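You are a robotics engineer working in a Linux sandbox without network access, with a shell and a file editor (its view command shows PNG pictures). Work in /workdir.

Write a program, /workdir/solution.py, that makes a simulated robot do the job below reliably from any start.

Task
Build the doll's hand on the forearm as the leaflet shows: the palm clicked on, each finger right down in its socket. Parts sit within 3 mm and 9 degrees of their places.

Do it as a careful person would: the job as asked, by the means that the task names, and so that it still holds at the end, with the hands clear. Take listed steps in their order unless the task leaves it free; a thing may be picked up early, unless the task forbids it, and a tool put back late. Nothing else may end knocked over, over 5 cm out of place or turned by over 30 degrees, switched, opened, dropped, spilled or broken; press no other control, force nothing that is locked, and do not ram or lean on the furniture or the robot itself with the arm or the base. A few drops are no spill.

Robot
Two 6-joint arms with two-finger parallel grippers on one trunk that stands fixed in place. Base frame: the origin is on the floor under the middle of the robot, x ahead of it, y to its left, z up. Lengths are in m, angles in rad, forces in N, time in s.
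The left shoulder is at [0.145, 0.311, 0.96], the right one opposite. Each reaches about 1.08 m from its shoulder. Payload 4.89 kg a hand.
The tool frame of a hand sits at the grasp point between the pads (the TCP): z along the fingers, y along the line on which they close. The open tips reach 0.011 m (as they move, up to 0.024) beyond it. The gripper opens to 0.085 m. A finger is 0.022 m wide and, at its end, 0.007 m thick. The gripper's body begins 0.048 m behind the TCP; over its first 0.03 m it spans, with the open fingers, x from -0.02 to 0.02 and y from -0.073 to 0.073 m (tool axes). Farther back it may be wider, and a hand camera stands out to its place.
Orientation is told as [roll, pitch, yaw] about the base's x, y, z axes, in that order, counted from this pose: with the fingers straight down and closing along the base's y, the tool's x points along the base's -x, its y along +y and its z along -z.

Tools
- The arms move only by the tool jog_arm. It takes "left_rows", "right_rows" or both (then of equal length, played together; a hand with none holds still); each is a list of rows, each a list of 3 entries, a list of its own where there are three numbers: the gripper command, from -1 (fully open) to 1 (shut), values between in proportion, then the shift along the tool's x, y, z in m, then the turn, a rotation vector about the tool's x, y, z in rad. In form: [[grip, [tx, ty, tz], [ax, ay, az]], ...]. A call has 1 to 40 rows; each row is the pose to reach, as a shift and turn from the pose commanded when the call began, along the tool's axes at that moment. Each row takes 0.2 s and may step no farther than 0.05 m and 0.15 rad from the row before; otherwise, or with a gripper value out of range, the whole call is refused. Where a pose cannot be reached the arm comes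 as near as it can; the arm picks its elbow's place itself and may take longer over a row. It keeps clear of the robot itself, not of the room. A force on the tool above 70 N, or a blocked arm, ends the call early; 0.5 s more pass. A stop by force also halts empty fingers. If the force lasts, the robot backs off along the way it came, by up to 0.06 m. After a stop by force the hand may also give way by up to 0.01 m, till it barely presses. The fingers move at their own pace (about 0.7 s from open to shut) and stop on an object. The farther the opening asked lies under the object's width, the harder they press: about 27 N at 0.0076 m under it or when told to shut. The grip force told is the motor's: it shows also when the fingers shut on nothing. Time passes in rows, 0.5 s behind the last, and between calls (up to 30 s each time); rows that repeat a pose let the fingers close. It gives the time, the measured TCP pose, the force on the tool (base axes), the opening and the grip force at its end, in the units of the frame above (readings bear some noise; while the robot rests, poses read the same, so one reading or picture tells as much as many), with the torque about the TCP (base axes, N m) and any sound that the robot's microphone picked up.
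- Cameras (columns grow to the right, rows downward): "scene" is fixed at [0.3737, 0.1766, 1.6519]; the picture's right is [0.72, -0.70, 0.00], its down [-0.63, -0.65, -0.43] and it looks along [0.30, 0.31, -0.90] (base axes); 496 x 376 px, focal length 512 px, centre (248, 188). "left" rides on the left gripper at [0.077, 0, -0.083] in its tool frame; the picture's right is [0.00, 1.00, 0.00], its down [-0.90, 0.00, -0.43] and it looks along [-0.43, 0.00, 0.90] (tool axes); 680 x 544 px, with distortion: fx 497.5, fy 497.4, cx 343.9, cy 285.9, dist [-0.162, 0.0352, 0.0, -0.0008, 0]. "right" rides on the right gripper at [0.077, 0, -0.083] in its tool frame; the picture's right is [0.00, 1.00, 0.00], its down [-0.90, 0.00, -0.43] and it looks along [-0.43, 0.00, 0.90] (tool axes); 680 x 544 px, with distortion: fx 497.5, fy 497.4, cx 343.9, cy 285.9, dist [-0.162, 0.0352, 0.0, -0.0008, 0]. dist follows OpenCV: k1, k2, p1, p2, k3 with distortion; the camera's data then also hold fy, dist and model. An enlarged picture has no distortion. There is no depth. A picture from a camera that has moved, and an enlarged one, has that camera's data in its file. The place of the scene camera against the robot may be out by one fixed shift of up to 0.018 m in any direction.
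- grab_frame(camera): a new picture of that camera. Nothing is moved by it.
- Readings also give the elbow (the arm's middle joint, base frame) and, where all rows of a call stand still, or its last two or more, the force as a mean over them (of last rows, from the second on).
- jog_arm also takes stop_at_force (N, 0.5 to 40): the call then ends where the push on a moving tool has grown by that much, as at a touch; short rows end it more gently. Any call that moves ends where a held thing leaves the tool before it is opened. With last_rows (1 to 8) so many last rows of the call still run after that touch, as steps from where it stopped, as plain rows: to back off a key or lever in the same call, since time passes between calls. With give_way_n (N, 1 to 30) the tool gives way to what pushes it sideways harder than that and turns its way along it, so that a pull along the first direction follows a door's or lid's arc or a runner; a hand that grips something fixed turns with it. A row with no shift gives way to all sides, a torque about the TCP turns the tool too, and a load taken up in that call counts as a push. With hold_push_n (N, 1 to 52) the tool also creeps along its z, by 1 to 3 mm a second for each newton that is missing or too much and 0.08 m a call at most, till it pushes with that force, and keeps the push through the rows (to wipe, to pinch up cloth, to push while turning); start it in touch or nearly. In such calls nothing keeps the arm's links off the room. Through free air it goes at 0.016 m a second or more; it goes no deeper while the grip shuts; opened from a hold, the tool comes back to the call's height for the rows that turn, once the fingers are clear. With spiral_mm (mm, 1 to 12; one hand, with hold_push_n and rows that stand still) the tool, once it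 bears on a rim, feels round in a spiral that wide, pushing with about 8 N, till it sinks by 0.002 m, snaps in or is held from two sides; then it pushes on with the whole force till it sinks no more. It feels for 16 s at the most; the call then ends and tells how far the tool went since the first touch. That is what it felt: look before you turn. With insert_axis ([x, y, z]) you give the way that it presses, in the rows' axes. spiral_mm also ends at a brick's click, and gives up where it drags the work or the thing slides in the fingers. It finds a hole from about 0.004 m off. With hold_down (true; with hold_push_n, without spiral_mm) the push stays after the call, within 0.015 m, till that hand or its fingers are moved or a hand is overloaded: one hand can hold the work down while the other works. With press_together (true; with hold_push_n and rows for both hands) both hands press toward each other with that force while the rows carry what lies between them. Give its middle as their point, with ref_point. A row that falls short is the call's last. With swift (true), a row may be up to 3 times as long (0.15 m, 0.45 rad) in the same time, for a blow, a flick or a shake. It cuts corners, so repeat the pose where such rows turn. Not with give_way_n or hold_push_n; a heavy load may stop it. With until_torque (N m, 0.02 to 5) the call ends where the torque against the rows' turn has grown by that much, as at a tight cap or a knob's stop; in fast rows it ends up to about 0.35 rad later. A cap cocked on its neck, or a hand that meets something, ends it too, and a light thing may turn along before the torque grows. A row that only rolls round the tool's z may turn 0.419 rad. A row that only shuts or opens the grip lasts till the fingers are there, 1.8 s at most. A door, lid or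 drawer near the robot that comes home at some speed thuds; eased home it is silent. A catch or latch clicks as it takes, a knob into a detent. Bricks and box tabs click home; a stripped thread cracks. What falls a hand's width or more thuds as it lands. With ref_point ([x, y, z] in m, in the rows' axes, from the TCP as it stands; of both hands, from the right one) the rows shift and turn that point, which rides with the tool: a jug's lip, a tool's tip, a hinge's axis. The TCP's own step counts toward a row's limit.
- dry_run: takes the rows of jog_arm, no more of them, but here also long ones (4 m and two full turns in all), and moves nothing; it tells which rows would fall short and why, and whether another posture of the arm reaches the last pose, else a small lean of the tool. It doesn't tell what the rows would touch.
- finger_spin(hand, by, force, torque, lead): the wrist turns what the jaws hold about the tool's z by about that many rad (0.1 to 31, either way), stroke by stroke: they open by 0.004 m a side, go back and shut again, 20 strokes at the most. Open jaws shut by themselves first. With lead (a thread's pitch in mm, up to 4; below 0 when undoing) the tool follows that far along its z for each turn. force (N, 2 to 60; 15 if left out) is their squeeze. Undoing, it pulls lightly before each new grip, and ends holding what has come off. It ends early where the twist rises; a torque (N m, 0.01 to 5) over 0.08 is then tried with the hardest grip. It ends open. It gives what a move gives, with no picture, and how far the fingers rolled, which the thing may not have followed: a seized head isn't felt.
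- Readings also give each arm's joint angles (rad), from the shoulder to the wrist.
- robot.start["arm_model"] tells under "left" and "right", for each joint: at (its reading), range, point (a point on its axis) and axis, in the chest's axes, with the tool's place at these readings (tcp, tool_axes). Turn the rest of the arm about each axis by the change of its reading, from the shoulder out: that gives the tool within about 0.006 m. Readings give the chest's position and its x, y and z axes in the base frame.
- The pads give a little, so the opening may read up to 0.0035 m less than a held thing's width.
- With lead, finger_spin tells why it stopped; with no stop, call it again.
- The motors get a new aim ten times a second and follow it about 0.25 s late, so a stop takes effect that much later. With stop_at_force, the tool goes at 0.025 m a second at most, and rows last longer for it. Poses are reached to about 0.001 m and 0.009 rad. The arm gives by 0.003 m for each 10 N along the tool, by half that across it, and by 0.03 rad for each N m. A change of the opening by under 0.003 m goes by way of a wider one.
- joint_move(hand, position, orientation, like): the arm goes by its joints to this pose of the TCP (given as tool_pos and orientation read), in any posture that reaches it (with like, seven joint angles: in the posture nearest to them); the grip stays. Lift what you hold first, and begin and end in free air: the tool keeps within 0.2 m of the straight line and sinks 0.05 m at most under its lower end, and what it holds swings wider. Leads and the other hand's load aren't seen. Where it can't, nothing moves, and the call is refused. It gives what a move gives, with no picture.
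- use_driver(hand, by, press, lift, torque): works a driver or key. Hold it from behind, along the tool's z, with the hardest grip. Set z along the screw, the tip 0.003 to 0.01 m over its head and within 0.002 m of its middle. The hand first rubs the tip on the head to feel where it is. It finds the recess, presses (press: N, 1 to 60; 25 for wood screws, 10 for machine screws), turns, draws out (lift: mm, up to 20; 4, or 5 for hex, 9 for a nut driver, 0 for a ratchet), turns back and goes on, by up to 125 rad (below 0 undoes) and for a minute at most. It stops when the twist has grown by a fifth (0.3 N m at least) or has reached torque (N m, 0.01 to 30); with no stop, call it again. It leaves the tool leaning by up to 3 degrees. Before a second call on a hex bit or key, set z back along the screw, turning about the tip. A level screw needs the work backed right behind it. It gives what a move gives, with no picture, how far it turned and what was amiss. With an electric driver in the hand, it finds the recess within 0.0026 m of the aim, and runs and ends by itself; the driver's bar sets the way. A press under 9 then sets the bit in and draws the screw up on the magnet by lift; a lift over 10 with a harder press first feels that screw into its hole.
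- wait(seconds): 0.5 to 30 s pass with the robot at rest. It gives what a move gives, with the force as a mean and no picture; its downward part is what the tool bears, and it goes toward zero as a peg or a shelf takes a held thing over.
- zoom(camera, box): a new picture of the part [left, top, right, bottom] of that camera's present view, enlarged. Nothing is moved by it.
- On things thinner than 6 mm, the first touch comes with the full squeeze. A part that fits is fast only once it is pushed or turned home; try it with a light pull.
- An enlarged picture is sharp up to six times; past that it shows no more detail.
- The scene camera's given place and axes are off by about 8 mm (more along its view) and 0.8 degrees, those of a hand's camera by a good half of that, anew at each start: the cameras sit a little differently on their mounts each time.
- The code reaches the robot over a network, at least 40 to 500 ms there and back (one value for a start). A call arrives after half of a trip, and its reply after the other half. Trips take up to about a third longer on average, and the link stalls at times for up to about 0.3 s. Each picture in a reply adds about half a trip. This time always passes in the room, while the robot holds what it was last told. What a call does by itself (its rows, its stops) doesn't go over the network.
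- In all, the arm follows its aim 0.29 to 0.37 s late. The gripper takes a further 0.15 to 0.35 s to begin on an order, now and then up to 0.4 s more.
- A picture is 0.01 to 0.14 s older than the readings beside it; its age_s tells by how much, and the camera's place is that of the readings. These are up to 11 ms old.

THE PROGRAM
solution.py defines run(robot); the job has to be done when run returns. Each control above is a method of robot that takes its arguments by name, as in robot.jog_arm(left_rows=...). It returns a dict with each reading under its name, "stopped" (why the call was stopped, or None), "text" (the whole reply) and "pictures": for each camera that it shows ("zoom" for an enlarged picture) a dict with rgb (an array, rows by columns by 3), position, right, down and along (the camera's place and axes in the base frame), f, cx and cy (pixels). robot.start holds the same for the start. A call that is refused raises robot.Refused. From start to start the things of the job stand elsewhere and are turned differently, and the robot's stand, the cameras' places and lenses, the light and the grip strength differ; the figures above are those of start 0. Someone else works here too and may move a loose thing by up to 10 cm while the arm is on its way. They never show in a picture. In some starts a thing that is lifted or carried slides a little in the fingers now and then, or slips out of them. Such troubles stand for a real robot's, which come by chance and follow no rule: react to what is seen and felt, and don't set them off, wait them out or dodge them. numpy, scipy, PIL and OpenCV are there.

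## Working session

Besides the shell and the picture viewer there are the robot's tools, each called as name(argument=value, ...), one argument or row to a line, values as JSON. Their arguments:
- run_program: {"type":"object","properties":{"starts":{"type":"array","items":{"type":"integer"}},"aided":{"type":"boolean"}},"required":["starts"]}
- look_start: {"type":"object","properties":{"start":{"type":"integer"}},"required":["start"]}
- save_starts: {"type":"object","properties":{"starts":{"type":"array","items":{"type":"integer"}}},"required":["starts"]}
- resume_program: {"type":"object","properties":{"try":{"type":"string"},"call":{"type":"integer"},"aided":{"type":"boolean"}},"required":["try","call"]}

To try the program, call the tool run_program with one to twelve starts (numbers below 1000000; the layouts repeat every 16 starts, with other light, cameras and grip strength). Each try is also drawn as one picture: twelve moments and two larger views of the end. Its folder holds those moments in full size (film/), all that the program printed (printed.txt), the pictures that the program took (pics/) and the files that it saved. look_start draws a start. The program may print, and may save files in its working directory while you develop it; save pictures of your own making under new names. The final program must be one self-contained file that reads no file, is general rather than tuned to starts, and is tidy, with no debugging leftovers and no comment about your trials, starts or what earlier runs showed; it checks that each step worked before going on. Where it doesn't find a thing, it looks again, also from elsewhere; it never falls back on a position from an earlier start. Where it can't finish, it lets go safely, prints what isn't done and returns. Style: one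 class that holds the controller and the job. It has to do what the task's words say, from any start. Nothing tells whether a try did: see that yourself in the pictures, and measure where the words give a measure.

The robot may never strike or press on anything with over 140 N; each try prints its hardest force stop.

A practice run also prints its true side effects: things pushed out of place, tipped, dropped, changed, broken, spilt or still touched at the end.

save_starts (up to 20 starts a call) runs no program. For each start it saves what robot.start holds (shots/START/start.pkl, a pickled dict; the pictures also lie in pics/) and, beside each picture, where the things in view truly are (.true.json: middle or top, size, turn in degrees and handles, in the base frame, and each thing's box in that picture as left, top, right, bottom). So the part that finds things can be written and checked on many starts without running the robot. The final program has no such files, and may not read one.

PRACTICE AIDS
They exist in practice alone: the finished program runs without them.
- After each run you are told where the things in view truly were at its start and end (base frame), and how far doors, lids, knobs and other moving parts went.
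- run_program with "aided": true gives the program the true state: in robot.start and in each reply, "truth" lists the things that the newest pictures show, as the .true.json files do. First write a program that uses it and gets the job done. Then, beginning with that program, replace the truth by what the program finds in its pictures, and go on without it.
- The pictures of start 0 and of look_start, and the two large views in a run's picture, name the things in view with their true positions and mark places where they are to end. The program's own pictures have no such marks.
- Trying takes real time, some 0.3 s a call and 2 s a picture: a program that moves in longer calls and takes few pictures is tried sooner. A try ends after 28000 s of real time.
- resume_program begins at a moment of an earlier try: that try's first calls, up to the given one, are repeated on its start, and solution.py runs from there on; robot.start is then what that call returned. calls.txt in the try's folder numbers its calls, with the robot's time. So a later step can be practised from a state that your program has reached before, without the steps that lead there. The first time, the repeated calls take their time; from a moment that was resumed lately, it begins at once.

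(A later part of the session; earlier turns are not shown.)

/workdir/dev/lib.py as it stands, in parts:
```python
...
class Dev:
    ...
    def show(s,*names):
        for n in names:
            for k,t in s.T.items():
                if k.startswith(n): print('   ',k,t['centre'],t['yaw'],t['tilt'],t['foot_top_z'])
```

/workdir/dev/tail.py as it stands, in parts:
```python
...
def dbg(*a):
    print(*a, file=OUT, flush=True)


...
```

```bash
cd /workdir; ls runs/014_start1 runs/014_start1/pics | head -20; cut -c1-230 runs/014_start1/dbg.txt | grep -v '^    #.*fly/move' | head -190
```

```text
runs/014_start1:
calls.txt
dbg.txt
film
film.png
log.pkl
pics
printed.txt
solution.py

runs/014_start1/pics:
000_left.json
000_left.png
000_right.json
000_right.png
000_scene.json
000_scene.png
002_scene.json
002_scene.png
004_zoom.json
    #1 t=3 jog_arm 
    #2 t=3 PIC[0] get_bearings/find_stand
    #4 t=7 PIC[1] get_bearings/find_stand/look_twice
    #6 t=10 PIC[2] get_bearings/find_stand/look_twice
  find_stand [0.8s] ('[-7.  -1.5 14.5] tilt 0 yaw 56 (true 0 -123 age 0)', (np.float64(0.044999999999999984), np.float64(-0.04500000000000001)))
    #8 t=14 PIC[3] get_bearings/calibrate
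    #10 t=19 PIC[4] get_bearings/calibrate
    #12 t=24 PIC[5] get_bearings/calibrate
    #14 t=34 PIC[6] get_bearings/calibrate
    #16 t=39 PIC[7] get_bearings/calibrate
  calibrate [0.8s] [-0.1 -0.2  0.8] tilt 0 yaw 57 (true 0 -123 age 0) mount [-0.6  2.2 11.6] [-0.3  2.2  0.4] q [0.79, 0.83, 0.71, 0.79, 0.85]
    #18 t=47 PIC[8] get_bearings/find_front
  track_stand [0.1s] True q 0.67 [-0.1 -0.3  0.8] tilt 0 yaw -123 (true 0 -123 age 0)
  find_front [0.1s] [-0.1 -0.3  0.8] tilt 0 yaw -123 (true 0 -123 age 0)
===== cuff
    #20 t=53 PIC[9] build/build/locate
  take_stock [3.2s] 
        board: [ 0.4 -1.5  0.1] tilt 0 yaw -104 (true 0 -104 age 0)
        cuff: [ 0.5 -0.8 -1.5] tilt 1 yaw 3 (true 0 -104 age 0)
        ring: [-2.2  0.3  7.3] tilt 20 yaw 179 (true 0 -43 age 0)
    #22 t=59 PIC[10] build/build/locate/inspect/look_twice
    #24 t=62 PIC[11] build/build/locate/inspect/look_twice
  take_stock [4.0s] 
        board: [ 0.3 -0.4  0.1] tilt 0 yaw -104 (true 0 -104 age 0)
        cuff: [ 0.  -0.4 -1. ] tilt 1 yaw 3 (true 0 -104 age 0)
        palm: [ 0.1 -0.9 -1.9] tilt 1 yaw 159 (true 0 159 age 0)
        ring: [-2.2  0.3  7.3] tilt 20 yaw 179 (true 0 -43 age 0)
  inspect [4.4s] cuff [ 0.  -0.4 -1. ] tilt 1 yaw 3 (true 0 -104 age 0)
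  plan [1.5s] cost 4.4 opening 48 in part [ 0.   0.  26.3] z [0.0, 0.0, -1.0] take [-5.1 -0.7 -0.   8.2] put [ 4.9 -0.   0.   6.7]
    #25 t=70 build/grasp/set_opening x1 at [589.6 294.4 914.9] rpy [0. 6. 1.] err [-0.3  0.9 -0.2] [-4.  6.  2.] F [0.3, -0.9, 0.8] op 0.0484   
    #28 t=74 PIC[12] build/build/grasp
    #29 t=76 build/grasp/settle/move x3 at [609.3 237.4 793.3] rpy [-0. -1.  3.] err [ 0.5 -0.3  0.1] [ 2. -2. -1.] F [-0.1, 0.7, 0.0] op 0.0484   
    #30 t=78 build/grasp/settle x2 at [609.3 237.4 793.5] rpy [-0. -1.  3.] err [ 0.5 -0.3 -0.1] [ 2. -2. -1.] F [-0.2, 0.0, 0.0] op 0.0484   
    #31 t=80 build/grasp/settle x2 at [610.6 237.8 794.4] rpy [ 0. -1.  3.] err [-0.8  0.1 -1. ] [-6.  0.  0.] F [0.0, 0.2, 0.5] op 0.0484   
    #32 t=82 build/grasp/move x9 at [610.1 237.9 763.8] rpy [ 0. -1.  3.] err [ 0.2  0.2 -0.4] [-6.  0.  0.] F [0.0, -0.1, -0.5] op 0.0484 {'stop_at_force': 5}  
    #33 t=84 build/grasp/settle/move x3 at [611.  237.5 763.8] rpy [ 0. -1.  3.] err [-0.7 -0.2 -0.4] [-6.  0.  0.] F [-0.9, 0.3, 0.4] op 0.0484   
    #34 t=86 build/grasp/settle x2 at [610.1 238.2 762.8] rpy [-0. -1.  3.] err [0.2 0.5 0.6] [2. 3. 1.] F [-0.1, 0.5, 0.5] op 0.0484   
    #35 t=87 build/grasp/settle x2 at [609.7 237.2 763.9] rpy [-0. -1.  3.] err [ 0.6 -0.5 -0.5] [ 6. -4. -0.] F [0.4, -0.3, 0.2] op 0.0484   
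    #36 t=90 build/grasp/set_opening x4 at [609.6 237.2 763.8] rpy [-0. -1.  3.] err [ 0.6 -0.3 -0.3] [ 4. -3. -0.] F [-0.7, 0.2, 0.5] op 0.0389   
  grasp [0.1s] op 38.9 [ 0.8  0.1 -1.9] tilt 1 yaw 3 (true 1 -103 age 0)
    #37 t=92 build/lift/move x7 at [610.  237.  784.1] rpy [-0. -1.  3.] err [-0.4 -0.5 -0.5] [ 3. -2. -0.] F [0.1, 0.7, 0.5] op 0.0389   
    #40 t=96 PIC[13] build/build/insert/look_over_stand
  track_held [0.0s] q [0.64, 0.63, 0.63] in hand [-0.7 -0.4 25.4] moved [-0.1 -0.6 -0.9] [-0.3 -1.3  0. ] vs truth [-0.1  0.1 -0.9] tilt 0 yaw 12 (true 3 -94 age 0)
  track_stand [0.1s] True q 0.81 [0.2 0.2 0.8] tilt 0 yaw -123 (true 0 -123 age 0)
    #42 t=101 build/insert/move x6 at [621.7 335.3 870.7] rpy [-0.  1. 12.] err [-0.6 -0.5 -0.4] [ 0. -3. -1.] F [0.1, -0.7, 0.0] op 0.0389   
    #43 t=101 PIC[14] build/build/insert
  track_held [0.0s] q [0.61, 0.61, 0.52] in hand [-0.4 -0.4 25.3] moved [-0.3 -0.7 -1.1] [-0.7 -0.4  0. ] vs truth [-0.2 -0.2 -0.6] tilt 1 yaw 12 (true 3 -94 age 0)
  track_stand [0.0s] True q 0.91 [-0.3 -0.   0.8] tilt 0 yaw -123 (true 0 -123 age 0)
    #44 t=104 build/insert/settle/move x3 at [620.7 335.9 865.2] rpy [-1.  1. 12.] err [-0.5  0.2 -0.1] [-2.  6. -1.] F [0.2, -0.4, 0.2] op 0.0389   
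    #45 t=105 build/insert/settle x2 at [620.2 335.9 865. ] rpy [-1.  0. 12.] err [0.  0.3 0.1] [ 4. -1. -1.] F [0.8, 1.1, -0.8] op 0.0389   
    #46 t=110 build/insert/push_home/move x17 at [620.4 335.5 828.8] rpy [-1.  0. 12.] err [-0.1 -0.1 -2.2] [ 4. -1. -1.] F [0.0, -1.3, 0.5] op 0.0389 {'stop_at_force': 5} stopped in row 17 (left hand): the force on the tool chang
  push_home [0.0s] True at [ 0.1 -0.2 -0.3] 
    #47 t=112 build/let_go/set_opening x3 at [620.4 335.5 828.8] rpy [-1.  0. 12.] err [0. 0. 0.] [0. 0. 0.] F [0.1, 1.1, 0.7] op 0.0481   
    #48 t=114 build/let_go/move x4 at [620.8 336.8 879.1] rpy [-1.  0. 12.] err [-0.4  0.4 -0.3] [0. 0. 0.] F [-0.1, 0.2, -0.6] op 0.0481   
    #51 t=120 PIC[15] build/build/check
  track_stand [0.1s] True q 0.78 [-0.2  0.   0.8] tilt 0 yaw -123 (true 0 -123 age 0)
  check [0.1s] 
        cuff: done True offset [0.5 0.5 0.8] [-0.7 -0.2  0.3] tilt 1 yaw -123 (true 0 -94 age 0) q [0.81, 0.61, 0.61, 0.52, 0.91, 0.78, 0.37, 0.36, 0.05]
===== palm
    #53 t=126 PIC[16] build/build/locate/inspect/look_twice
    #55 t=129 PIC[17] build/build/locate/inspect/look_twice
  take_stock [0.6s] 
        board: [ 0.3 -0.4  0.1] tilt 0 yaw -104 (true 0 -104 age 0)
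        palm: [ 0.5 -0.8 -0.3] tilt 0 yaw 159 (true 0 159 age 0)
        ring: [-2.2  0.3  7.3] tilt 20 yaw 179 (true 0 -43 age 0)
  inspect [2.2s] palm [ 0.5 -0.8 -0.3] tilt 0 yaw 159 (true 0 159 age 0)
  plan [0.0s] cost 3.0 opening 26 in part [ 0.   0.  46.9] z [0.0, 0.0, -1.0] take [-10.8   0.2  -0.3 -10. ] put [ 4.9 -0.  -0.  51.7]
    #56 t=133 build/grasp/set_opening x1 at [628.9 121.8 929. ] rpy [  0.   6. -16.] err [-0.4  0.3 -0.6] [-1.  2.  1.] F [-0.8, 0.7, 0.8] op 0.0261   
    #59 t=137 PIC[18] build/build/grasp
    #60 t=140 build/grasp/settle/move x3 at [666.9 167.9 806.5] rpy [  0.   0. -21.] err [ 0.6 -0.4  0.4] [ 0.  1. -3.] F [0.4, -0.2, -0.5] op 0.0261   
    #61 t=141 build/grasp/settle x2 at [667.7 167.4 807.5] rpy [  0.   0. -21.] err [-0.4 -0.6 -0.6] [0. 1. 6.] F [0.4, -0.1, -0.1] op 0.0261   
    #62 t=143 build/grasp/settle x2 at [668.2 168.5 806.5] rpy [  0.   0. -21.] err [-0.4  0.6  0.4] [ 0.  1. -3.] F [0.7, 0.5, 0.1] op 0.0261   
    #63 t=146 build/grasp/move x9 at [668.4 168.4 776.8] rpy [  0.   0. -21.] err [-0.7  0.6  0.1] [ 0.  1. -3.] F [0.1, -0.5, 0.2] op 0.0261 {'stop_at_force': 5}  
    #64 t=147 build/grasp/settle/move x3 at [667.2 168.9 777. ] rpy [  0.   0. -21.] err [ 0.6  0.6 -0.1] [ 0.  1. -3.] F [-0.6, 0.0, 0.0] op 0.0261   
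    #65 t=149 build/grasp/settle x2 at [667.7 167.9 776.3] rpy [  0.  -0. -21.] err [-0.2 -0.1  0.6] [ 0. -5.  4.] F [-0.3, 0.2, -0.7] op 0.0261   
    #66 t=150 build/grasp/settle x2 at [667.5 167.9 777.5] rpy [  0.  -0. -21.] err [-0.  -0.2 -0.6] [ 0. -4. -4.] F [-0.1, -1.1, 0.5] op 0.0261   
    #67 t=152 build/grasp/set_opening x4 at [667.5 167.9 777.4] rpy [  0.  -0. -21.] err [-0.  -0.1 -0.3] [ 0. -3. -3.] F [0.3, 0.3, -0.5] op 0.0164   
  grasp [0.1s] op 16.4 [0.1 0.2 0. ] tilt 0 yaw 159 (true 0 159 age 0)
    #68 t=155 build/lift/move x7 at [667.1 168.3 796.5] rpy [  0.  -0. -21.] err [0.5 0.1 0.7] [ 0. -2. -2.] F [-0.2, -0.2, 0.6] op 0.0164   
    #71 t=161 PIC[19] build/build/insert/look_over_stand
  track_held [0.1s] q [0.91, 0.91, 0.91] in hand [ 1.8 -0.6 52. ] moved [-0.  -0.6  5.2] [ 0.   2.3 -0.1] vs truth [ 0.  -0.2 -1.3] tilt 3 yaw -119 (true 2 -120 age 0)
  track_stand [0.0s] True q 0.97 [0.4 0.2 0.8] tilt 0 yaw -123 (true 0 -123 age 0)
    #73 t=166 build/insert/move x6 at [621.7 336.4 897.8] rpy [ 0. -2. 57.] err [-1.5 -0.2 -0.7] [0. 1. 1.] F [0.6, 0.3, 0.0] op 0.016   
    #74 t=166 PIC[20] build/build/insert
  track_held [0.1s] q [0.71, 0.71, 0.25] in hand [ 1.9 -0.3 51.1] moved [ 0.6 -0.4  4.2] [-0.2  1.5  0.1] vs truth [-0.2 -1.1 -0.4] tilt 1 yaw -123 (true 1 -123 age 0)
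  track_stand [0.0s] True q 0.64 [-0.1 -0.3  0.8] tilt 0 yaw -123 (true 0 -123 age 0)
    #75 t=168 build/insert/settle/move x3 at [621.3 335.5 891.6] rpy [ 0. -2. 57.] err [-0.4 -0.3 -0.5] [-3. -4.  3.] F [1.3, -0.1, 0.7] op 0.016   
    #76 t=170 build/insert/settle x2 at [620.5 336.1 890.9] rpy [-0. -1. 57.] err [-0.5  0.7  0.2] [-1.  5.  3.] F [-0.1, -1.6, -0.4] op 0.016   
    #77 t=171 build/insert/settle x2 at [620.1 335.1 891. ] rpy [-0. -1. 57.] err [0.6 0.4 0.1] [-1.  5. -6.] F [-0.2, 0.3, 0.3] op 0.016   
    #78 t=174 build/insert/push_home/move x9 at [620.6 335.1 872.8] rpy [-0. -1. 57.] err [ 0.3  0.  -2.2] [ 0.  0. -6.] F [-1.9, 3.2, 6.7] op 0.016 {'stop_at_force': 15}  snap
  push_home [0.0s] True at [ 0.3 -0.  -0.3] snap
    #79 t=177 build/let_go/set_opening x3 at [620.5 335.2 872.8] rpy [-0. -1. 57.] err [ 0.2  0.2 -1.5] [ 1.  1. -4.] F [0.0, 0.0, 1.0] op 0.0256   
    #80 t=179 build/let_go/move x4 at [619.8 333.1 919.5] rpy [-0. -1. 57.] err [ 1.  -0.6  2.2] [-0. -0. -3.] F [0.0, -0.6, 1.1] op 0.0256   
    #82 t=185 PIC[21] build/build/check
  track_stand [0.0s] True q 0.73 [ 0.4 -0.6  0.8] tilt 0 yaw -123 (true 0 -123 age 0)
  check [0.2s] 
        cuff: done True offset [0.5 1.2 0.8] [-0.7 -0.2  0.3] tilt 1 yaw -123 (true 0 -94 age 0)
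        palm: done True offset [0.8 1.3 1. ] [-0.8 -0.2  0.8] tilt 0 yaw -124 (true 0 -123 age 0) q [0.97, 0.71, 0.71, 0.25, 0.64, 0.73, 0.52, 0.53, 0.03]
===== pink finger
    #84 t=191 PIC[22] build/build/locate
  take_stock [1.4s] 
        board: [ 0.3 -0.4  0.1] tilt 0 yaw -104 (true 0 -104 age 0)
        rack: [ 0.5 -0.6  0.1] tilt 0 yaw 81 (true 0 -99 age 0)
        pink finger: [ 0.5  0.1 -1.8] tilt 1 yaw -12 (true 0 -99 age 0)
        red finger: [ 0.8 -0.3 -1.8] tilt 1 yaw 25 (true 0 -99 age 0)
        green finger: [ 0.5 -0.3 -1.6] tilt 1 yaw 3 (true 0 -99 age 0)
        yellow finger: [ 1.2 -0.7 -1.1] tilt 0 yaw -6 (true 0 -99 age 0)
        purple finger: [ 1.1 -0.5 -1.4] tilt 1 yaw -10 (true 0 -99 age 0)
        ring: [-2.2  0.3  7.3] tilt 20 yaw 179 (true 0 -43 age 0)
    #86 t=195 PIC[23] build/build/locate/inspect/look_twice
    #88 t=198 PIC[24] build/build/locate/inspect/look_twice
  take_stock [0.1s] 
        board: [ 0.3 -0.4  0.1] tilt 0 yaw -104 (true 0 -104 age 0)
        rack: [ 0.4 -0.8  0. ] tilt 0 yaw 81 (true 0 -99 age 0)
        pink finger: [ 0.1 -0.1 -0.6] tilt 0 yaw -5 (true 0 -99 age 0)
        red finger: [ 0.3 -0.7 -0.2] tilt 1 yaw 26 (true 0 -99 age 0)
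        green finger: [ 0.5 -0.3 -1.6] tilt 1 yaw 3 (true 0 -99 age 0)
        yellow finger: [ 1.2 -0.7 -1.1] tilt 0 yaw -6 (true 0 -99 age 0)
        purple finger: [ 0.9 -0.7 -0.9] tilt 0 yaw -12 (true 0 -99 age 0)
        ring: [-2.2  0.3  7.3] tilt 20 yaw 179 (true 0 -43 age 0)
  inspect [0.6s] pink finger [ 0.1 -0.1 -0.6] tilt 0 yaw -5 (true 0 -99 age 0)
  plan [0.9s] cost 3.0 opening 17.7 in part [ 0.  0. 51.] z [0.0, 0.0, -1.0] take [16.1  0.2  0.3 -5.7] put [ 13.5  15.6 -14.2  26.3]
    #89 t=201 build/grasp/set_opening x1 at [557.9 481.7 943.7] rpy [-0.  5. 23.] err [ 0.1 -0.9  0.4] [ 3. -2.  1.] F [-0.6, -0.4, 0.3] op 0.0172   
    #92 t=205 PIC[25] build/build/grasp
    #93 t=207 build/grasp/settle/move x3 at [599.4 439.2 818.3] rpy [ 0.  0. 10.] err [-1.3  0.2 -0.9] [1. 0. 2.] F [-0.1, 0.2, -1.0] op 0.0172   
    #94 t=209 build/grasp/settle x2 at [597.7 438.6 816.3] rpy [ 0.  0. 10.] err [ 0.5 -0.   1.1] [1. 0. 2.] F [-0.2, 0.3, 0.5] op 0.0172   
    #95 t=210 build/grasp/settle x2 at [597.5 438.6 817.5] rpy [ 0.  0. 11.] err [ 0.7 -0.  -0.1] [ 1.  0. -7.] F [-0.1, -0.5, -0.5] op 0.0172   
    #96 t=213 build/grasp/move x9 at [597.2 439.2 788.1] rpy [ 0.  0. 11.] err [ 0.8  0.6 -0.7] [ 1.  0. -7.] F [-0.4, -0.6, 0.5] op 0.0172 {'stop_at_force': 5}  
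    #97 t=215 build/grasp/settle/move x3 at [597.3 439.3 787.1] rpy [ 0.  0. 10.] err [0.7 0.7 0.3] [1. 0. 2.] F [-1.2, 1.1, 0.4] op 0.0172   
    #98 t=216 build/grasp/settle x2 at [597.9 438.2 788.1] rpy [ 0.  0. 10.] err [ 0.3 -0.5 -0.7] [1. 0. 2.] F [0.4, 0.6, 0.2] op 0.0172   
    #99 t=218 build/grasp/settle x2 at [598.  438.1 786.9] rpy [ 1. -0. 10.] err [ 0.3 -0.6  0.5] [-8. -5.  0.] F [0.4, -0.8, 0.4] op 0.0172   
    #100 t=220 build/grasp/set_opening x4 at [598.  438.2 786.9] rpy [ 1. -0. 11.] err [ 0.2 -0.3  0.3] [-5. -4. -8.] F [-0.2, -0.1, 0.1] op 0.0081   
  grasp [0.1s] op 8.1 [ 0.3 -0.5 -0.6] tilt 1 yaw 11 (true 2 -98 age 0)
    #101 t=223 build/lift/move x7 at [598.  437.7 806.8] rpy [ 0. -0. 11.] err [ 0.2 -0.7  0.3] [-2. -1. -5.] F [0.8, 0.8, 0.2] op 0.0081   
    #104 t=228 PIC[26] build/build/insert/look_over_stand
  track_held [0.0s] q [0.75, 0.75, 0.75] in hand [ 0.1 -0.1 51.6] moved [-0.4 -0.3  0.6] [-0.2  0.5  0. ] vs truth [ 0.8  0.4 -1.4] tilt 2 yaw 34 (true 2 -75 age 0)
  track_stand [0.1s] True q 0.89 [-0.1  0.3  0.8] tilt 0 yaw -123 (true 0 -123 age 0)
    #106 t=233 build/insert/move x6 at [642.6 369.4 919.9] rpy [-6. 20. 41.] err [-0.7  0.4 -0.4] [ 2. -1.  2.] F [-0.3, 0.0, -0.6] op 0.0081   
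    #107 t=233 PIC[27] build/build/insert
  track_held [0.1s] q [0.77, 0.77, 0.77] in hand [-0.1 -0.1 51.9] moved [-0.3 -0.4  0.9] [-0.3  0.2  0. ] vs truth [ 0.2 -0.8 -2.1] tilt 21 yaw 41 (true 20 -66 age 0)
  track_stand [0.1s] True q 0.93 [-0.1  0.1  0.8] tilt 0 yaw -123 (true 0 -123 age 0)
    #108 t=236 build/insert/settle/move x3 at [641.6 366.7 915.1] rpy [-6. 20. 41.] err [-0.2 -0.4  0.3] [ 0. -3.  4.] F [1.2, -0.3, -0.5] op 0.0081   
    #109 t=237 build/insert/settle x2 at [641.8 366.9 915.2] rpy [-6. 20. 41.] err [-0.4 -0.4  0.1] [ 1.  6. -7.] F [0.3, -0.1, -0.2] op 0.0081   
    #110 t=239 build/insert/settle x2 at [640.8 367.2 916.1] rpy [-6. 20. 41.] err [ 0.4  0.4 -0.6] [-7. -0.  0.] F [0.4, -0.2, 0.4] op 0.0081   
    #111 t=241 build/insert/push_home/move x9 at [639.2 364.9 907.8] rpy [-6. 19. 41.] err [  0.1   0.5 -10.4] [ 4. -9.  4.] F [3.2, -1.0, -2.7] op 0.0076 {'stop_at_force': 6} stopped in row 7 (left hand): the force on the tool ch
    #112 t=260 build/insert/push_home x5 at [635.8 361.7 900.1] rpy [-6. 20. 40.] err [1.8 0.7 8.8] [-11.   3.  17.] F [-0.6, 8.8, 5.8] op 0.0076 {'hold_push_n': 9.0, 'spiral_mm': 3}  
       TEXT t: 260.2 |  [-0.236, 0.415, 0.0, 1.679, 1.831, 1.33, 0.44]
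  push_home [0.0s] True at [-1.5  1.6 -0.9] 
    #113 t=263 build/let_go/set_opening x3 at [636.  362.8 899.6] rpy [-6. 19. 39.] err [-1.   0.7  0.1] [ 2. -3.  2.] F [-0.3, -0.3, 1.0] op 0.0175   
    #114 t=265 build/let_go/move x4 at [643.5 373.4 944.4] rpy [-6. 20. 41.] err [ 2.4 -0.9  3.6] [  5.   7. -18.] F [0.5, -0.5, -0.3] op 0.0175   
    #116 t=271 PIC[28] build/build/check
  track_stand [0.1s] True q 0.58 [-0.1 -1.4  0.8] tilt 0 yaw -122 (true 0 -122 age 0)
  check [0.2s] 
        cuff: done True offset [0.4 1.9 0.8] [-0.7 -2.2  0.3] tilt 1 yaw -123 (true 0 -93 age 0)
        palm: done True offset [0.8 1.9 2.5] [-0.8 -2.2  0.8] tilt 0 yaw -124 (true 0 -121 age 0)
        pink finger: done True offset [-0.5  0.2  1.6] [ 0.5 -1.5 -1. ] tilt 22 yaw -122 (true 21 -65 age 0) q [0.89, 0.77, 0.77, 0.77, 0.93, 0.58, 0.8, 0.8, 0.39]
===== red finger
    #118 t=276 PIC[29] build/build/locate/inspect/look_twice
    #120 t=279 PIC[30] build/build/locate/inspect/look_twice
  take_stock [0.2s] 
        board: [ 0.3 -0.4  0.1] tilt 0 yaw -104 (true 0 -104 age 0)
        rack: [ 0.2 -0.7 -0.1] tilt 0 yaw 81 (true 0 -99 age 0)
        red finger: [ 0.6 -0.6 -0.7] tilt 1 yaw -9 (true 0 -99 age 0)
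        green finger: [ 0.2 -0.5 -0.7] tilt 0 yaw 3 (true 0 -99 age 0)
        yellow finger: [ 1.1 -0.9 -0.6] tilt 0 yaw -6 (true 0 -99 age 0)
        purple finger: [ 1.  -0.7 -1.2] tilt 0 yaw -12 (true 0 -99 age 0)
        ring: [-2.2  0.3  7.3] tilt 20 yaw 179 (true 0 -43 age 0)
  inspect [0.7s] red finger [ 0.6 -0.6 -0.7] tilt 1 yaw -9 (true 0 -99 age 0)
  plan [18.3s] cost 3.8 opening 19.4 in part [ 4.4  0.  48.4] z [-0.26, 0.0, -0.97] take [17.  15.8 -1.   3.8] put [ -9.8 -10.8  24.9  65.7]
    #121 t=301 build/grasp/set_opening x1 at [605.1 498.  943.1] rpy [ 0.  5. 22.] err [ 0.2 -0.8  0.6] [-1. -2.  1.] F [1.2, -0.7, -0.4] op 0.0195   
    #124 t=305 PIC[31] build/build/grasp
    #125 t=308 build/grasp/settle/move x3 at [657.8 459.8 813.4] rpy [-0. 16. 21.] err [ 0.4 -0.3  0.2] [ 4. -1. -0.] F [0.4, -0.5, 0.3] op 0.0195   
    #126 t=309 build/grasp/settle x2 at [658.4 460.5 814.6] rpy [ 0. 17. 21.] err [-0.1  0.1 -1.2] [-2.  6. -2.] F [0.7, -0.7, 0.3] op 0.0195   
    #127 t=310 build/grasp/settle x2 at [658.1 460.8 813.6] rpy [ 0. 16. 21.] err [-0.2  0.5 -0.2] [-2. -8. -2.] F [1.0, -0.3, -0.3] op 0.0195   
    #128 t=313 build/grasp/move x9 at [650.7 457.6 784.1] rpy [ 0. 16. 21.] err [-0.6  0.2  0.4] [-2. -8. -2.] F [-0.1, 0.4, -1.3] op 0.0195 {'stop_at_force': 5}  
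    #129 t=315 build/grasp/settle/move x3 at [650.7 457.7 784.1] rpy [-0. 16. 20.] err [-0.7  0.3  0.3] [ 2. -1.  8.] F [-0.6, -0.5, -0.4] op 0.0195   
    #130 t=316 build/grasp/settle x2 at [649.9 457.5 784.4] rpy [ 0. 16. 21.] err [0.2 0.4 0.3] [-2.  4. -3.] F [0.5, -0.5, -0.2] op 0.0195   
Traceback (most recent call last):
  File "solution.py", line 1133, in run
    B.run()
    ~~~~~^^
  File "solution.py", line 984, in run
    self.build_hand()
    ~~~~~~~~~~~~~~~^^
  File "solution.py", line 977, in build_hand
    if not self.attempt(self.build, part):
           ~~~~~~~~~~~~^^^^^^^^^^^^^^^^^^
  File "solution.py", line 1083, in attempt
    step(*a)
    ~~~~^^^^
```

```bash
cd /workdir/dev; cat > q1.py <<'EOF'
import re,glob,numpy as np
np.set_printoptions(suppress=True,precision=1,linewidth=170)
D=[]
for f in glob.glob('../runs/014*/dbg.txt'):
    prev=None
    for l in open(f):
        m=re.search(r'#\d+ t=\d+ (\S+) x(\d+) at \[(.*?)\] rpy \[.*?\] err \[(.*?)\] \[(.*?)\]',l)
        if not m: continue
        e=np.array((m[4]+' '+m[5]).split(),float)
        if m[1].endswith('settle') and prev is not None: D.append(np.r_[-prev,e-prev])
        prev=e
D=np.array(D)
for k in range(3):
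    o=np.argsort(D[:,k]); print('xyz'[k],' '.join('%.1f>%.1f'%(a,b) for a,b in D[o][:,[k,6+k]]))
for k in range(3,6):
    o=np.argsort(D[:,k]); print('xyz'[k-3],' '.join('%.0f>%.0f'%(a,b) for a,b in D[o][:,[k,6+k]]))
EOF
python3 q1.py
```

```text
x -0.8>-1.2 -0.7>-0.4 -0.7>-0.6 -0.7>-1.1 -0.7>-0.5 -0.6>-1.0 -0.6>-1.0 -0.6>-0.8 -0.6>-1.0 -0.5>-1.3 -0.5>0.2 -0.5>0.0 -0.5>-0.9 -0.4>-0.5 -0.4>-1.1 -0.3>0.0 -0.3>-0.5 -0.2>0.4 -0.2>-0.6 -0.2>0.3 -0.1>0.0 0.0>0.2 0.1>-0.1 0.2>0.7 0.2>-0.2 0.2>1.0 0.2>0.2 0.2>-0.2 0.2>-0.3 0.4>0.0 0.4>-0.1 0.4>0.8 0.5>1.1 0.5>0.5 0.5>1.8 0.5>0.6 0.5>0.2 0.6>-0.3 0.6>0.5 0.6>1.3 0.7>0.9 0.7>1.4 0.7>0.9 0.7>0.9 0.9>1.1 1.3>1.8
y -1.0>-1.5 -1.0>-1.0 -0.8>-1.3 -0.7>-1.2 -0.7>-0.3 -0.6>-0.7 -0.5>-0.9 -0.5>-1.0 -0.5>-1.0 -0.5>-1.5 -0.5>0.1 -0.4>-0.9 -0.3>0.7 -0.3>0.1 -0.2>0.1 -0.2>-0.2 -0.2>-0.9 -0.2>0.0 -0.2>-0.4 -0.2>-0.3 -0.1>0.4 -0.1>0.1 -0.0>0.4 0.0>-0.3 0.0>0.0 0.1>-0.1 0.2>0.0 0.2>0.7 0.2>0.1 0.3>0.0 0.3>0.4 0.3>0.4 0.3>0.4 0.3>1.0 0.4>0.0 0.4>0.1 0.4>0.8 0.4>-0.2 0.5>-0.1 0.5>0.3 0.5>0.8 0.6>1.2 0.8>1.3 0.8>0.9 1.0>1.2 1.0>0.9
z -1.4>-1.4 -1.1>-1.2 -0.6>-1.2 -0.6>-1.1 -0.6>0.1 -0.6>-1.2 -0.5>-1.1 -0.4>-1.0 -0.3>0.0 -0.3>0.5 -0.3>-0.2 -0.3>-1.0 -0.2>-0.1 -0.2>-1.4 -0.2>0.4 -0.1>-0.7 -0.1>-0.3 -0.1>-1.0 -0.1>-0.1 -0.1>-0.2 0.0>0.2 0.0>0.1 0.0>0.0 0.0>0.0 0.0>-0.1 0.1>-0.7 0.1>-0.2 0.1>-0.9 0.1>0.7 0.1>0.2 0.1>-0.1 0.2>0.3 0.3>0.2 0.3>0.6 0.4>1.0 0.5>0.7 0.5>0.8 0.6>1.1 0.6>1.0 0.6>0.7 0.7>1.2 0.9>2.0 0.9>1.1 1.2>1.0 1.2>1.7 2.2>2.8
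x -5>-8 -5>-6 -4>-5 -4>-6 -4>-5 -3>0 -3>0 -3>-8 -2>-4 -2>-5 -2>0 -2>0 -2>0 -2>-8 -2>4 -2>-3 -2>0 -2>-6 -1>0 -1>0 -1>-9 -1>0 -1>-8 -0>0 -0>0 -0>0 -0>0 -0>0 -0>1 -0>0 1>2 1>0 1>0 1>0 1>3 2>0 2>6 2>0 2>0 3>2 3>8 3>8 3>7 4>6 5>8 6>8
y -8>-12 -7>-8 -6>-6 -6>-7 -6>-14 -5>0 -4>-2 -4>-7 -4>-2 -3>-7 -2>-8 -2>-6 -2>-9 -1>-4 -1>-6 -1>0 -1>0 -1>0 -1>0 -1>0 0>0 -0>-5 -0>0 -0>3 -0>0 -0>0 0>0 1>0 1>2 1>6 1>7 1>5 1>0 1>0 1>0 2>9 2>2 2>0 3>2 3>9 3>4 4>0 4>9 4>12 4>7 5>1
z -8>-11 -6>-9 -5>-4 -4>-11 -4>-10 -4>-8 -3>0 -3>-9 -3>-2 -3>-2 -3>1 -2>2 -2>-2 -2>0 -2>-9 -2>0 -1>-8 -1>-8 -1>-8 -1>-1 0>0 -0>0 -0>0 0>0 0>-2 -0>-2 -0>1 0>0 1>1 1>-2 1>0 1>0 1>1 1>0 1>0 1>1 1>0 2>0 2>3 3>7 3>11 3>9 5>7 6>9 6>0 7>7
```

```bash
cd /workdir; cat > dev/show.sh <<'EOF'
#!/bin/bash
# show.sh run [from] [to]: condensed log
f=$(ls -d /workdir/runs/$1*/dbg.txt | head -1)
awk -v a=${2:-0} -v b=${3:-99999} '{ if (match($0,/^    #[0-9]+/)) n=substr($0,6,RLENGTH-5)+0; if (n>=a && n<=b) print }' $f | grep -vE '^    #.*(fly/move|settle|set_opening x1 )' | grep -E -v "${X:-^XXX}" | cut -c1-${W:-215} | sed 's/build\/build\///; s/build\///'
EOF
chmod +x dev/show.sh; X='^        (board|rack|.* finger):' dev/show.sh 014_start0 19 100 | head -90; echo; X='^        (board|rack|.* finger|ring):|PIC' dev/show.sh 014_start11 | grep -v '^  File\|^    [a-z~]' | head -80
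```

```text
    #20 t=46 PIC[9] locate
  take_stock [3.1s] 
        cuff: [-0.5 -0.1  7.8] tilt 18 yaw -129 (true 18 -9 age 0)
        ring: [-6.9  3.4  8.8] tilt 86 yaw -77 (true 0 141 age 0)
    #22 t=52 PIC[10] locate/inspect/look_twice
    #24 t=54 PIC[11] locate/inspect/look_twice
  take_stock [5.2s] 
        cuff: [-0.  -0.7 -0.4] tilt 17 yaw -96 (true 18 -9 age 0)
        palm: [-0.2  0.4 -0.7] tilt 1 yaw -69 (true 0 -69 age 0)
        ring: [-6.9  3.4  8.8] tilt 86 yaw -77 (true 0 141 age 0)
  inspect [5.6s] cuff [-0.  -0.7 -0.4] tilt 17 yaw -96 (true 18 -9 age 0)
  plan [0.4s] cost 3.0 opening 48 in part [ 0.  0. 24.] z [0.0, 0.0, -1.0] take [-15.7  -5.9  16.5  67.8] put [ 9.1  0.  -0.  -1.6]
    #28 t=68 PIC[12] grasp
    #31 t=74 grasp/move x9 at [559.8 211.8 758. ] rpy [  1. -19.  53.] err [ 0.3 -0.5 -0.3] [-3. -3.  0.] F [0.6, 0.6, -0.9] op 0.0484 {'stop_at_force': 5}  
    #35 t=80 grasp/set_opening x4 at [559.1 212.8 757.2] rpy [  1. -19.  53.] err [0.2 0.4 0.4] [-2.  3.  0.] F [-0.3, -0.5, 0.2] op 0.0387   
  grasp [0.1s] op 38.7 [ 0.4 -0.1 -1.2] tilt 19 yaw 53 (true 19 -9 age 0)
    #36 t=82 lift/move x7 at [555.3 206.6 775.2] rpy [  1. -19.  53.] err [ 1.2 -0.   0.9] [-2.  2.  0.] F [-0.1, 0.9, 1.1] op 0.0387   
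    #39 t=89 PIC[13] insert/look_over_stand
  track_held [0.0s] q [0.61, 0.61, 0.61] in hand [-0.2 -0.4 22.2] moved [ 0.  -0.5 -1.8] [-0.4 -0.5  0. ] vs truth [-0.2  0.  -0. ] tilt 1 yaw 7 (true 3 -55 age 0)
  track_stand [0.1s] True q 0.79 [ 0.5 -0.7  1.1] tilt 0 yaw -113 (true 0 -113 age 0)
    #41 t=93 insert/move x6 at [681.5 384.7 866.6] rpy [-0.  0.  8.] err [-0.1 -0.1  0.9] [ 0. -4. -0.] F [0.0, -0.9, 0.0] op 0.0387   
    #42 t=93 PIC[14] insert
  track_held [0.1s] q [0.57, 0.57, 0.48] in hand [-0.3 -0.2 22.5] moved [ 0.2 -0.7 -1.5] [-1.1 -1.1  0. ] vs truth [-0.3 -0.7  0.1] tilt 1 yaw 7 (true 2 -55 age 0)
  track_stand [0.0s] True q 0.88 [ 0.  -0.6  1.1] tilt 0 yaw -113 (true 0 -113 age 0)
    #46 t=102 insert/push_home/move x17 at [680.5 384.3 827.2] rpy [-1.  1.  8.] err [ 0.7 -0.7 -3. ] [-1. -0. -1.] F [-0.2, 0.2, 0.9] op 0.0387 {'stop_at_force': 5} stopped in row 17 (left hand): the force on
  push_home [0.0s] True at [-0.6 -0.6  0.5] 
    #47 t=104 let_go/set_opening x3 at [679.8 384.9 827. ] rpy [-1.  1.  7.] err [0.6 0.7 0.2] [-0.  0.  9.] F [0.6, -0.4, 0.0] op 0.0478   
    #48 t=105 let_go/move x4 at [682.8 387.1 877.6] rpy [-1.  1.  7.] err [-1.9  1.4 -0.5] [-0.  0.  6.] F [0.5, -0.1, 0.1] op 0.0478   
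    #51 t=110 PIC[15] check
  track_stand [0.1s] True q 0.76 [-0.3 -0.4  1.1] tilt 0 yaw -112 (true 0 -113 age 0)
  check [0.2s] 
        cuff: done True offset [0.  0.5 0.8] [0.3 0.2 0.2] tilt 1 yaw -113 (true 0 -55 age 0) q [0.79, 0.57, 0.57, 0.48, 0.88, 0.76, 0.37, 0.17, 0.04]
===== palm
    #53 t=115 PIC[16] locate/inspect/look_twice
    #55 t=118 PIC[17] locate/inspect/look_twice
  take_stock [0.4s] 
        palm: [-0.   0.3 -1.2] tilt 1 yaw -69 (true 0 -69 age 0)
        ring: [-6.9  3.4  8.8] tilt 86 yaw -77 (true 0 141 age 0)
  inspect [3.3s] palm [-0.   0.3 -1.2] tilt 1 yaw -69 (true 0 -69 age 0)
  plan [0.4s] cost 3.0 opening 26 in part [ 0.   0.  46.9] z [0.0, 0.0, -1.0] take [  0.4   0.4  -0.8 110.7] put [ 9.1  0.   0.  58.4]
    #59 t=130 PIC[18] grasp
    #63 t=137 grasp/move x9 at [598.1 286.6 783.3] rpy [  0.   1. 112.] err [0.5 0.2 1.1] [-1.  8. -3.] F [0.7, 0.1, -0.3] op 0.0255 {'stop_at_force': 5}  
    #66 t=142 grasp/set_opening x4 at [598.  287.9 783.8] rpy [  0.   0. 111.] err [-0.6 -0.2  0.6] [ 1. -3.  6.] F [0.3, 0.1, -0.4] op 0.0164   
  grasp [0.1s] op 16.4 [-0.4  0.7 -0.5] tilt 0 yaw -69 (true 0 -69 age 0)
    #67 t=145 lift/move x7 at [598.  288.4 803.6] rpy [  0.   0. 111.] err [-0.7 -0.3  0.6] [ 1. -2.  4.] F [-0.5, -0.8, -0.6] op 0.0164   
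       TEXT t: 148.9 |  [-0.136, 0.346, 0.0, 1.751, 2.087, 1.56, 1.414]
  SETBACK the palm slipped out
    #71 t=153 PIC[19] recover/follow_stand
  track_stand [0.1s] True q 0.36 [ 4.  -1.2  1.1] tilt 0 yaw -112 (true 0 -113 age 0)
  follow_stand [0.1s] [ 4.  -1.2  1.1] tilt 0 yaw -112 (true 0 -113 age 0)
===== palm
    #73 t=155 PIC[20] locate
  take_stock [4.2s] 
        palm: [ 3.  -1.2 -5.4] tilt 102 yaw -21 (true 68 -26 age 0)
        ring: [-6.2  5.8  8.6] tilt 86 yaw -76 (true 0 141 age 0)
    #75 t=161 PIC[21] locate/inspect/look_twice
    #77 t=164 PIC[22] locate/inspect/look_twice
  take_stock [0.0s] 
        ring: [-6.2  5.8  8.6] tilt 86 yaw -76 (true 0 141 age 0)
  inspect [1.8s] palm None
  take_stock [1.0s] 
        ring: [-6.1  5.7  8.5] tilt 86 yaw -74 (true 0 141 age 0)
    #79 t=169 PIC[23] locate
  take_stock [2.0s] 
        ring: [-6.1  5.7  8.5] tilt 86 yaw -74 (true 0 141 age 0)
    #81 t=174 PIC[24] locate
  take_stock [1.8s] 
        ring: [-6.1  5.7  8.5] tilt 86 yaw -74 (true 0 141 age 0)
    #83 t=178 PIC[25] locate
  take_stock [2.1s] 
        palm: [-96.2 299.2  -5.3] tilt 76 yaw 98 (true 68 -26 age 0)
        ring: [-6.1  5.7  8.5] tilt 86 yaw -74 (true 0 141 age 0)
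    #85 t=183 PIC[26] locate/inspect/look_twice
    #87 t=186 PIC[27] locate/inspect/look_twice
  take_stock [0.0s] 
        ring: [-6.1  5.7  8.5] tilt 86 yaw -74 (true 0 141 age 0)
  inspect [0.1s] palm None
  take_stock [1.3s] 
        ring: [-6.1  5.7  8.5] tilt 86 yaw -74 (true 0 141 age 0)
    #89 t=192 PIC[28] locate
  take_stock [1.7s] 
        ring: [-2.7  4.5  8.5] tilt 87 yaw -78 (true 0 141 age 0)
    #91 t=196 PIC[29] locate
  take_stock [2.5s] 
        ring: [-2.7  4.5  8.5] tilt 87 yaw -78 (true 0 141 age 0)
    #93 t=203 PIC[30] locate
  take_stock [2.5s] 
        ring: [-2.7  4.5  8.5] tilt 87 yaw -78 (true 0 141 age 0)
    #95 t=209 PIC[31] locate
  take_stock [2.5s] 

    #1 t=2 jog_arm 
  find_stand [0.8s] ('[-10.    0.1  10.9] tilt 0 yaw 17 (true 0 -162 age 0)', (np.float64(0.06499999999999997), np.float64(-0.015000000000000013)))
  calibrate [0.8s] [-0.3  0.2  0.9] tilt 0 yaw 18 (true 0 -162 age 0) mount [1.  3.3 8.9] [-6.4  0.8 -7.2] q [0.81, 0.85, 0.81, 0.75, 0.82]
  track_stand [0.1s] True q 0.70 [-0.3  0.4  0.9] tilt 0 yaw -162 (true 0 -162 age 0)
  find_front [0.1s] [-0.3  0.4  0.9] tilt 0 yaw -162 (true 0 -162 age 0)
===== cuff
  take_stock [3.4s] 
        cuff: [-2.5  1.9  5.9] tilt 49 yaw 158 (true 16 -175 age 0)
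        palm: [ 4.4 -2.4 -5.9] tilt 101 yaw 53 (true 0 49 age 0)
  take_stock [0.4s] 
        cuff: [-0.2 -0.  -0.5] tilt 16 yaw -55 (true 16 -175 age 0)
        palm: [ 4.4 -2.4 -5.9] tilt 101 yaw 53 (true 0 49 age 0)
  inspect [0.8s] cuff [-0.2 -0.  -0.5] tilt 16 yaw -55 (true 16 -175 age 0)
  plan [1.4s] cost 4.4 opening 48 in part [ 0.   0.  26.3] z [0.0, 0.0, -1.0] take [-22.9  -6.3  14.8  41.2] put [-6.   0.   0.  -6.1]
    #31 t=64 grasp/move x9 at [711.   66.5 758.6] rpy [  8. -15.  19.] err [1.4 0.3 1.1] [ 0. -1. -1.] F [-0.4, 0.7, -0.3] op 0.0483 {'stop_at_force': 5}  
    #34 t=69 grasp/set_opening x4 at [712.4  66.5 760. ] rpy [  8. -15.  19.] err [-0.1 -0.   0.1] [ 0.  1. -0.] F [0.3, 0.0, -0.1] op 0.0383   
  grasp [0.1s] op 38.3 [-0.5 -0.2 -0.4] tilt 17 yaw 19 (true 17 -174 age 0)
    #35 t=71 lift/move x7 at [708.8  63.  779.4] rpy [  8. -15.  19.] err [-0.8  0.4  0. ] [ 0.  1. -0.] F [-0.5, 0.0, 0.1] op 0.0383   
  track_held [0.0s] q [0.55, 0.55, 0.51] in hand [-0.  -0.5 25.4] moved [ 1.3 -0.4 -0.9] [ 0.1 -2.7  0. ] vs truth [-0.6 -0.   0.7] tilt 1 yaw -12 (true 1 156 age 0)
  track_stand [0.1s] True q 0.84 [-0.2 -0.5  0.9] tilt 0 yaw -162 (true 0 -162 age 0)
    #40 t=80 insert/move x6 at [826.1 205.3 870.4] rpy [  0.   2. -12.] err [-0.1 -0.3  0. ] [-2. -5.  1.] F [0.5, 0.1, 0.3] op 0.0383   
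  track_held [0.0s] q [0.6, 0.6, 0.33] in hand [ 0.3 -0.2 25.2] moved [ 1.4  0.  -1.1] [ 0.4 -2.3  0. ] vs truth [-1.2  0.5  0.3] tilt 0 yaw -12 (true 2 156 age 0)
  track_stand [0.0s] True q 0.89 [-0.8  0.5  0.9] tilt 0 yaw -162 (true 0 -162 age 0)
    #43 t=86 insert/push_home/move x17 at [825.  205.6 830. ] rpy [  0.   3. -13.] err [ 0.5 -0.6 -3.3] [3. 4. 5.] F [0.5, -0.7, 0.4] op 0.0383 {'stop_at_force': 5} stopped in row 17 (left hand): the force on 
  push_home [0.0s] True at [-0.4 -0.7  0.8] 
    #44 t=88 let_go/set_opening x3 at [824.9 205.6 830. ] rpy [  0.   3. -13.] err [ 0.1 -0.   0. ] [-0.  0.  0.] F [0.2, 0.1, -0.5] op 0.0486   
    #45 t=89 let_go/move x4 at [827.1 205.5 878.9] rpy [  0.   3. -13.] err [0.1 0.6 1.1] [-0.  0.  0.] F [-0.2, 0.0, -0.4] op 0.0486   
  track_stand [0.1s] True q 0.80 [-0.5  0.3  0.9] tilt 0 yaw -162 (true 0 -162 age 0)
  check [0.1s] 
        cuff: done True offset [0.4 0.4 0.9] [0.1 0.2 0.5] tilt 1 yaw -162 (true 0 155 age 0) q [0.84, 0.6, 0.6, 0.33, 0.89, 0.8, 0.39, 0.39, 0.08]
===== palm
  take_stock [0.4s] 
        palm: [-0.3 -0.2 -0.4] tilt 1 yaw 49 (true 0 49 age 0)
  inspect [2.0s] palm [-0.3 -0.2 -0.4] tilt 1 yaw 49 (true 0 49 age 0)
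  plan [0.2s] cost 3.0 opening 26 in part [ 0.   0.  46.9] z [0.0, 0.0, -1.0] take [ -22.7    0.4    0.7 -108.4] put [-6.   0.  -0.  23.9]
    #60 t=120 grasp/move x9 at [784.4 -24.6 777.2] rpy [   0.   -0. -132.] err [-0.7  1.  -0.2] [-5. -3.  4.] F [-0.2, -0.1, -0.5] op 0.0263 {'stop_at_force': 5}  
    #64 t=126 grasp/set_opening x4 at [783.6 -23.5 776.2] rpy [  -0.    0. -131.] err [-0.3 -0.2  0.5] [3. 1. 1.] F [0.7, 0.2, -0.1] op 0.0164   
  grasp [0.1s] op 16.4 [ 0.3 -0.3  0.1] tilt 0 yaw 49 (true 0 49 age 0)
    #65 t=128 lift/move x7 at [783.5 -23.1 796.9] rpy [  -0.    0. -131.] err [ 0.1 -0.5 -0.3] [2. 0. 1.] F [-0.2, 0.0, 0.2] op 0.0164   
  track_held [0.1s] q [0.93, 0.93, 0.93] in hand [ 1.3 -0.6 50.6] moved [ 0.5 -0.6  3.8] [-0.   0.9 -0.3] vs truth [-0.3 -1.  -0.5] tilt 2 yaw -161 (true 2 -161 age 0)
  track_stand [0.0s] True q 0.92 [-0.1 -0.1  0.9] tilt 0 yaw -162 (true 0 -162 age 0)
    #70 t=140 insert/move x6 at [825.4 206.5 897.3] rpy [ 0. -1. 17.] err [-0.2 -0.1 -1.5] [-1. -1.  2.] F [-0.6, 0.5, 0.2] op 0.0159   
  track_held [0.1s] q [0.71, 0.7, 0.28] in hand [ 1.4 -0.5 49.8] moved [ 1.  -0.5  3. ] [-0.   0.5 -0.2] vs truth [-0.7 -0.3  0.4] tilt 1 yaw -162 (true 1 -163 age 0)
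  track_stand [0.0s] True q 0.77 [-0.5 -0.2  0.9] tilt 0 yaw -162 (true 0 -162 age 0)
    #75 t=146 insert/push_home/move x9 at [824.8 206.5 872.3] rpy [ 0. -0. 18.] err [ 0.4  0.  -2.8] [-0.  1.  0.] F [-1.6, -1.4, 5.7] op 0.0159 {'stop_at_force': 15}  snap
  push_home [0.0s] True at [ 0.5 -0.   0.3] snap
    #76 t=148 let_go/set_opening x3 at [824.8 206.5 872.4] rpy [ 0. -0. 18.] err [ 0.3  0.  -2.1] [-0.  1.  0.] F [0.5, 0.1, -0.9] op 0.0259   
    #77 t=150 let_go/move x4 at [824.9 206.6 917.3] rpy [ 0. -0. 18.] err [-0.3  0.1  3.7] [-0.  1.  0.] F [-0.4, 0.2, 0.6] op 0.0259   
  track_stand [0.0s] True q 0.73 [-0.3  0.1  0.9] tilt 0 yaw -162 (true 0 -162 age 0)
  check [0.2s] 
        cuff: done True offset [0.4 0.6 0.9] [0.1 0.2 0.5] tilt 1 yaw -162 (true 0 155 age 0)
        palm: done True offset [0.7 1.2 1.5] [-0.3  1.   0.9] tilt 1 yaw -163 (true 0 -163 age 0) q [0.92, 0.71, 0.7, 0.28, 0.77, 0.73, 0.59, 0.11, 0.06]
===== pink finger
  take_stock [0.9s] 
  take_stock [0.2s] 
  inspect [0.6s] pink finger [0.2 0.  0.3] tilt 0 yaw -1 (true 0 -146 age 0)
  plan [2.4s] cost 3.8 opening 17.7 in part [-4.4  0.  50.4] z [0.26, 0.0, -0.97] take [ -1.  -14.3   3.6  14.3] put [-3.3  4.7 -5.9  6.7]
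    #93 t=186 grasp/move x9 at [889.5 287.  786.6] rpy [  0. -16.  14.] err [ 0.5 -0.7  0.9] [-1. -7. -7.] F [0.6, -0.4, 0.4] op 0.0179 {'stop_at_force': 5}  
    #97 t=192 grasp/set_opening x4 at [889.2 287.8 787. ] rpy [  0. -16.  14.] err [0.4 0.1 0.3] [-1. -5. -5.] F [0.6, -0.2, -0.6] op 0.0081   
  grasp [0.1s] op 8.1 [0.3 0.1 0.3] tilt 1 yaw 14 (true 1 -146 age 0)
    #98 t=194 lift/move x7 at [889.7 288.4 807. ] rpy [  0. -16.  14.] err [-0.5  0.6  0.4] [-0. -3. -3.] F [-0.7, 0.4, 0.5] op 0.0081   
  track_held [0.1s] q [0.67, 0.67, 0.68] in hand [ 8.3 -0.1 49.3] moved [-0.5 -0.1 -0.5] [0.  0.1 0. ] vs truth [-0.1 -0.8 -0.1] tilt 16 yaw 1 (true 17 -160 age 0)
  track_stand [0.1s] True q 0.91 [-0.  -0.   0.9] tilt 0 yaw -162 (true 0 -162 age 0)
    #103 t=202 insert/move x6 at [858.8 218.3 919.5] rpy [-5.  5.  3.] err [-1.   0.4  0.1] [-1. -4.  3.] F [0.2, -0.2, 0.5] op 0.0074   
  track_held [0.1s] q [0.84, 0.85, 0.8] in hand [ 7.8 -0.2 49.8] moved [-0.4 -0.1 -0.1] [ 0.1 -0.7 -0. ] vs truth [-0.2 -0.9 -0.4] tilt 20 yaw 2 (true 22 -159 age 0)
  track_stand [0.1s] True q 0.96 [ 0.1 -0.1  0.9] tilt 0 yaw -162 (true 0 -162 age 0)
    #108 t=208 insert/push_home/move x9 at [851.5 215.3 900.4] rpy [-5.  6.  3.] err [-1.2 -0.4 -2.3] [-4.  2.  4.] F [0.5, 1.2, 0.6] op 0.0074 {'stop_at_force': 6} stopped in row 9 (left hand): the force on t
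  push_home [0.0s] True at [ 0.5 -0.2  0.1] 
    #109 t=210 let_go/set_opening x3 at [851.2 213.8 900.5] rpy [-5.  6.  3.] err [ 0.4 -1.5  0.1] [0. 0. 0.] F [-0.5, 0.0, -0.2] op 0.0175   
    #110 t=211 let_go/move x4 at [856.8 219.7 949.8] rpy [-5.  6.  3.] err [-0.3  0.1  0.1] [0. 0. 0.] F [0.6, 0.4, -0.4] op 0.0175   
  track_stand [0.1s] True q 0.59 [-0.3  0.2  0.9] tilt 0 yaw -162 (true 0 -162 age 0)
  check [0.2s] 
        cuff: done True offset [0.4 0.6 0.9] [0.1 0.2 0.5] tilt 1 yaw -162 (true 0 155 age 0)
        palm: done True offset [0.7 1.1 1.4] [-0.3  1.   0.9] tilt 1 yaw -163 (true 0 -163 age 0)
===== red finger
  take_stock [0.2s] 
  inspect [0.6s] red finger [-0.1 -0.5 -0.2] tilt 1 yaw -5 (true 0 -146 age 0)
  plan [14.0s] cost 4.5 opening 19.4 in part [ 8.5  0.  46.7] z [-0.5, 0.0, -0.87] take [  6.6  -9.4 -28.1 110.5] put [ -9.1 -10.7   5.4  26.4]
    #124 t=255 grasp/move x9 at [936.9 271.8 783.5] rpy [  1.  29. 115.] err [0.8 0.1 0.5] [-2. -1. -0.] F [-0.1, -0.2, 0.4] op 0.0192 {'stop_at_force': 5}  
    #128 t=260 grasp/set_opening x4 at [937.1 273.2 783.3] rpy [  1.  29. 115.] err [-0.3 -0.5  0.1] [ 2. -0. -5.] F [0.2, -0.1, 0.4] op 0.0097   
```

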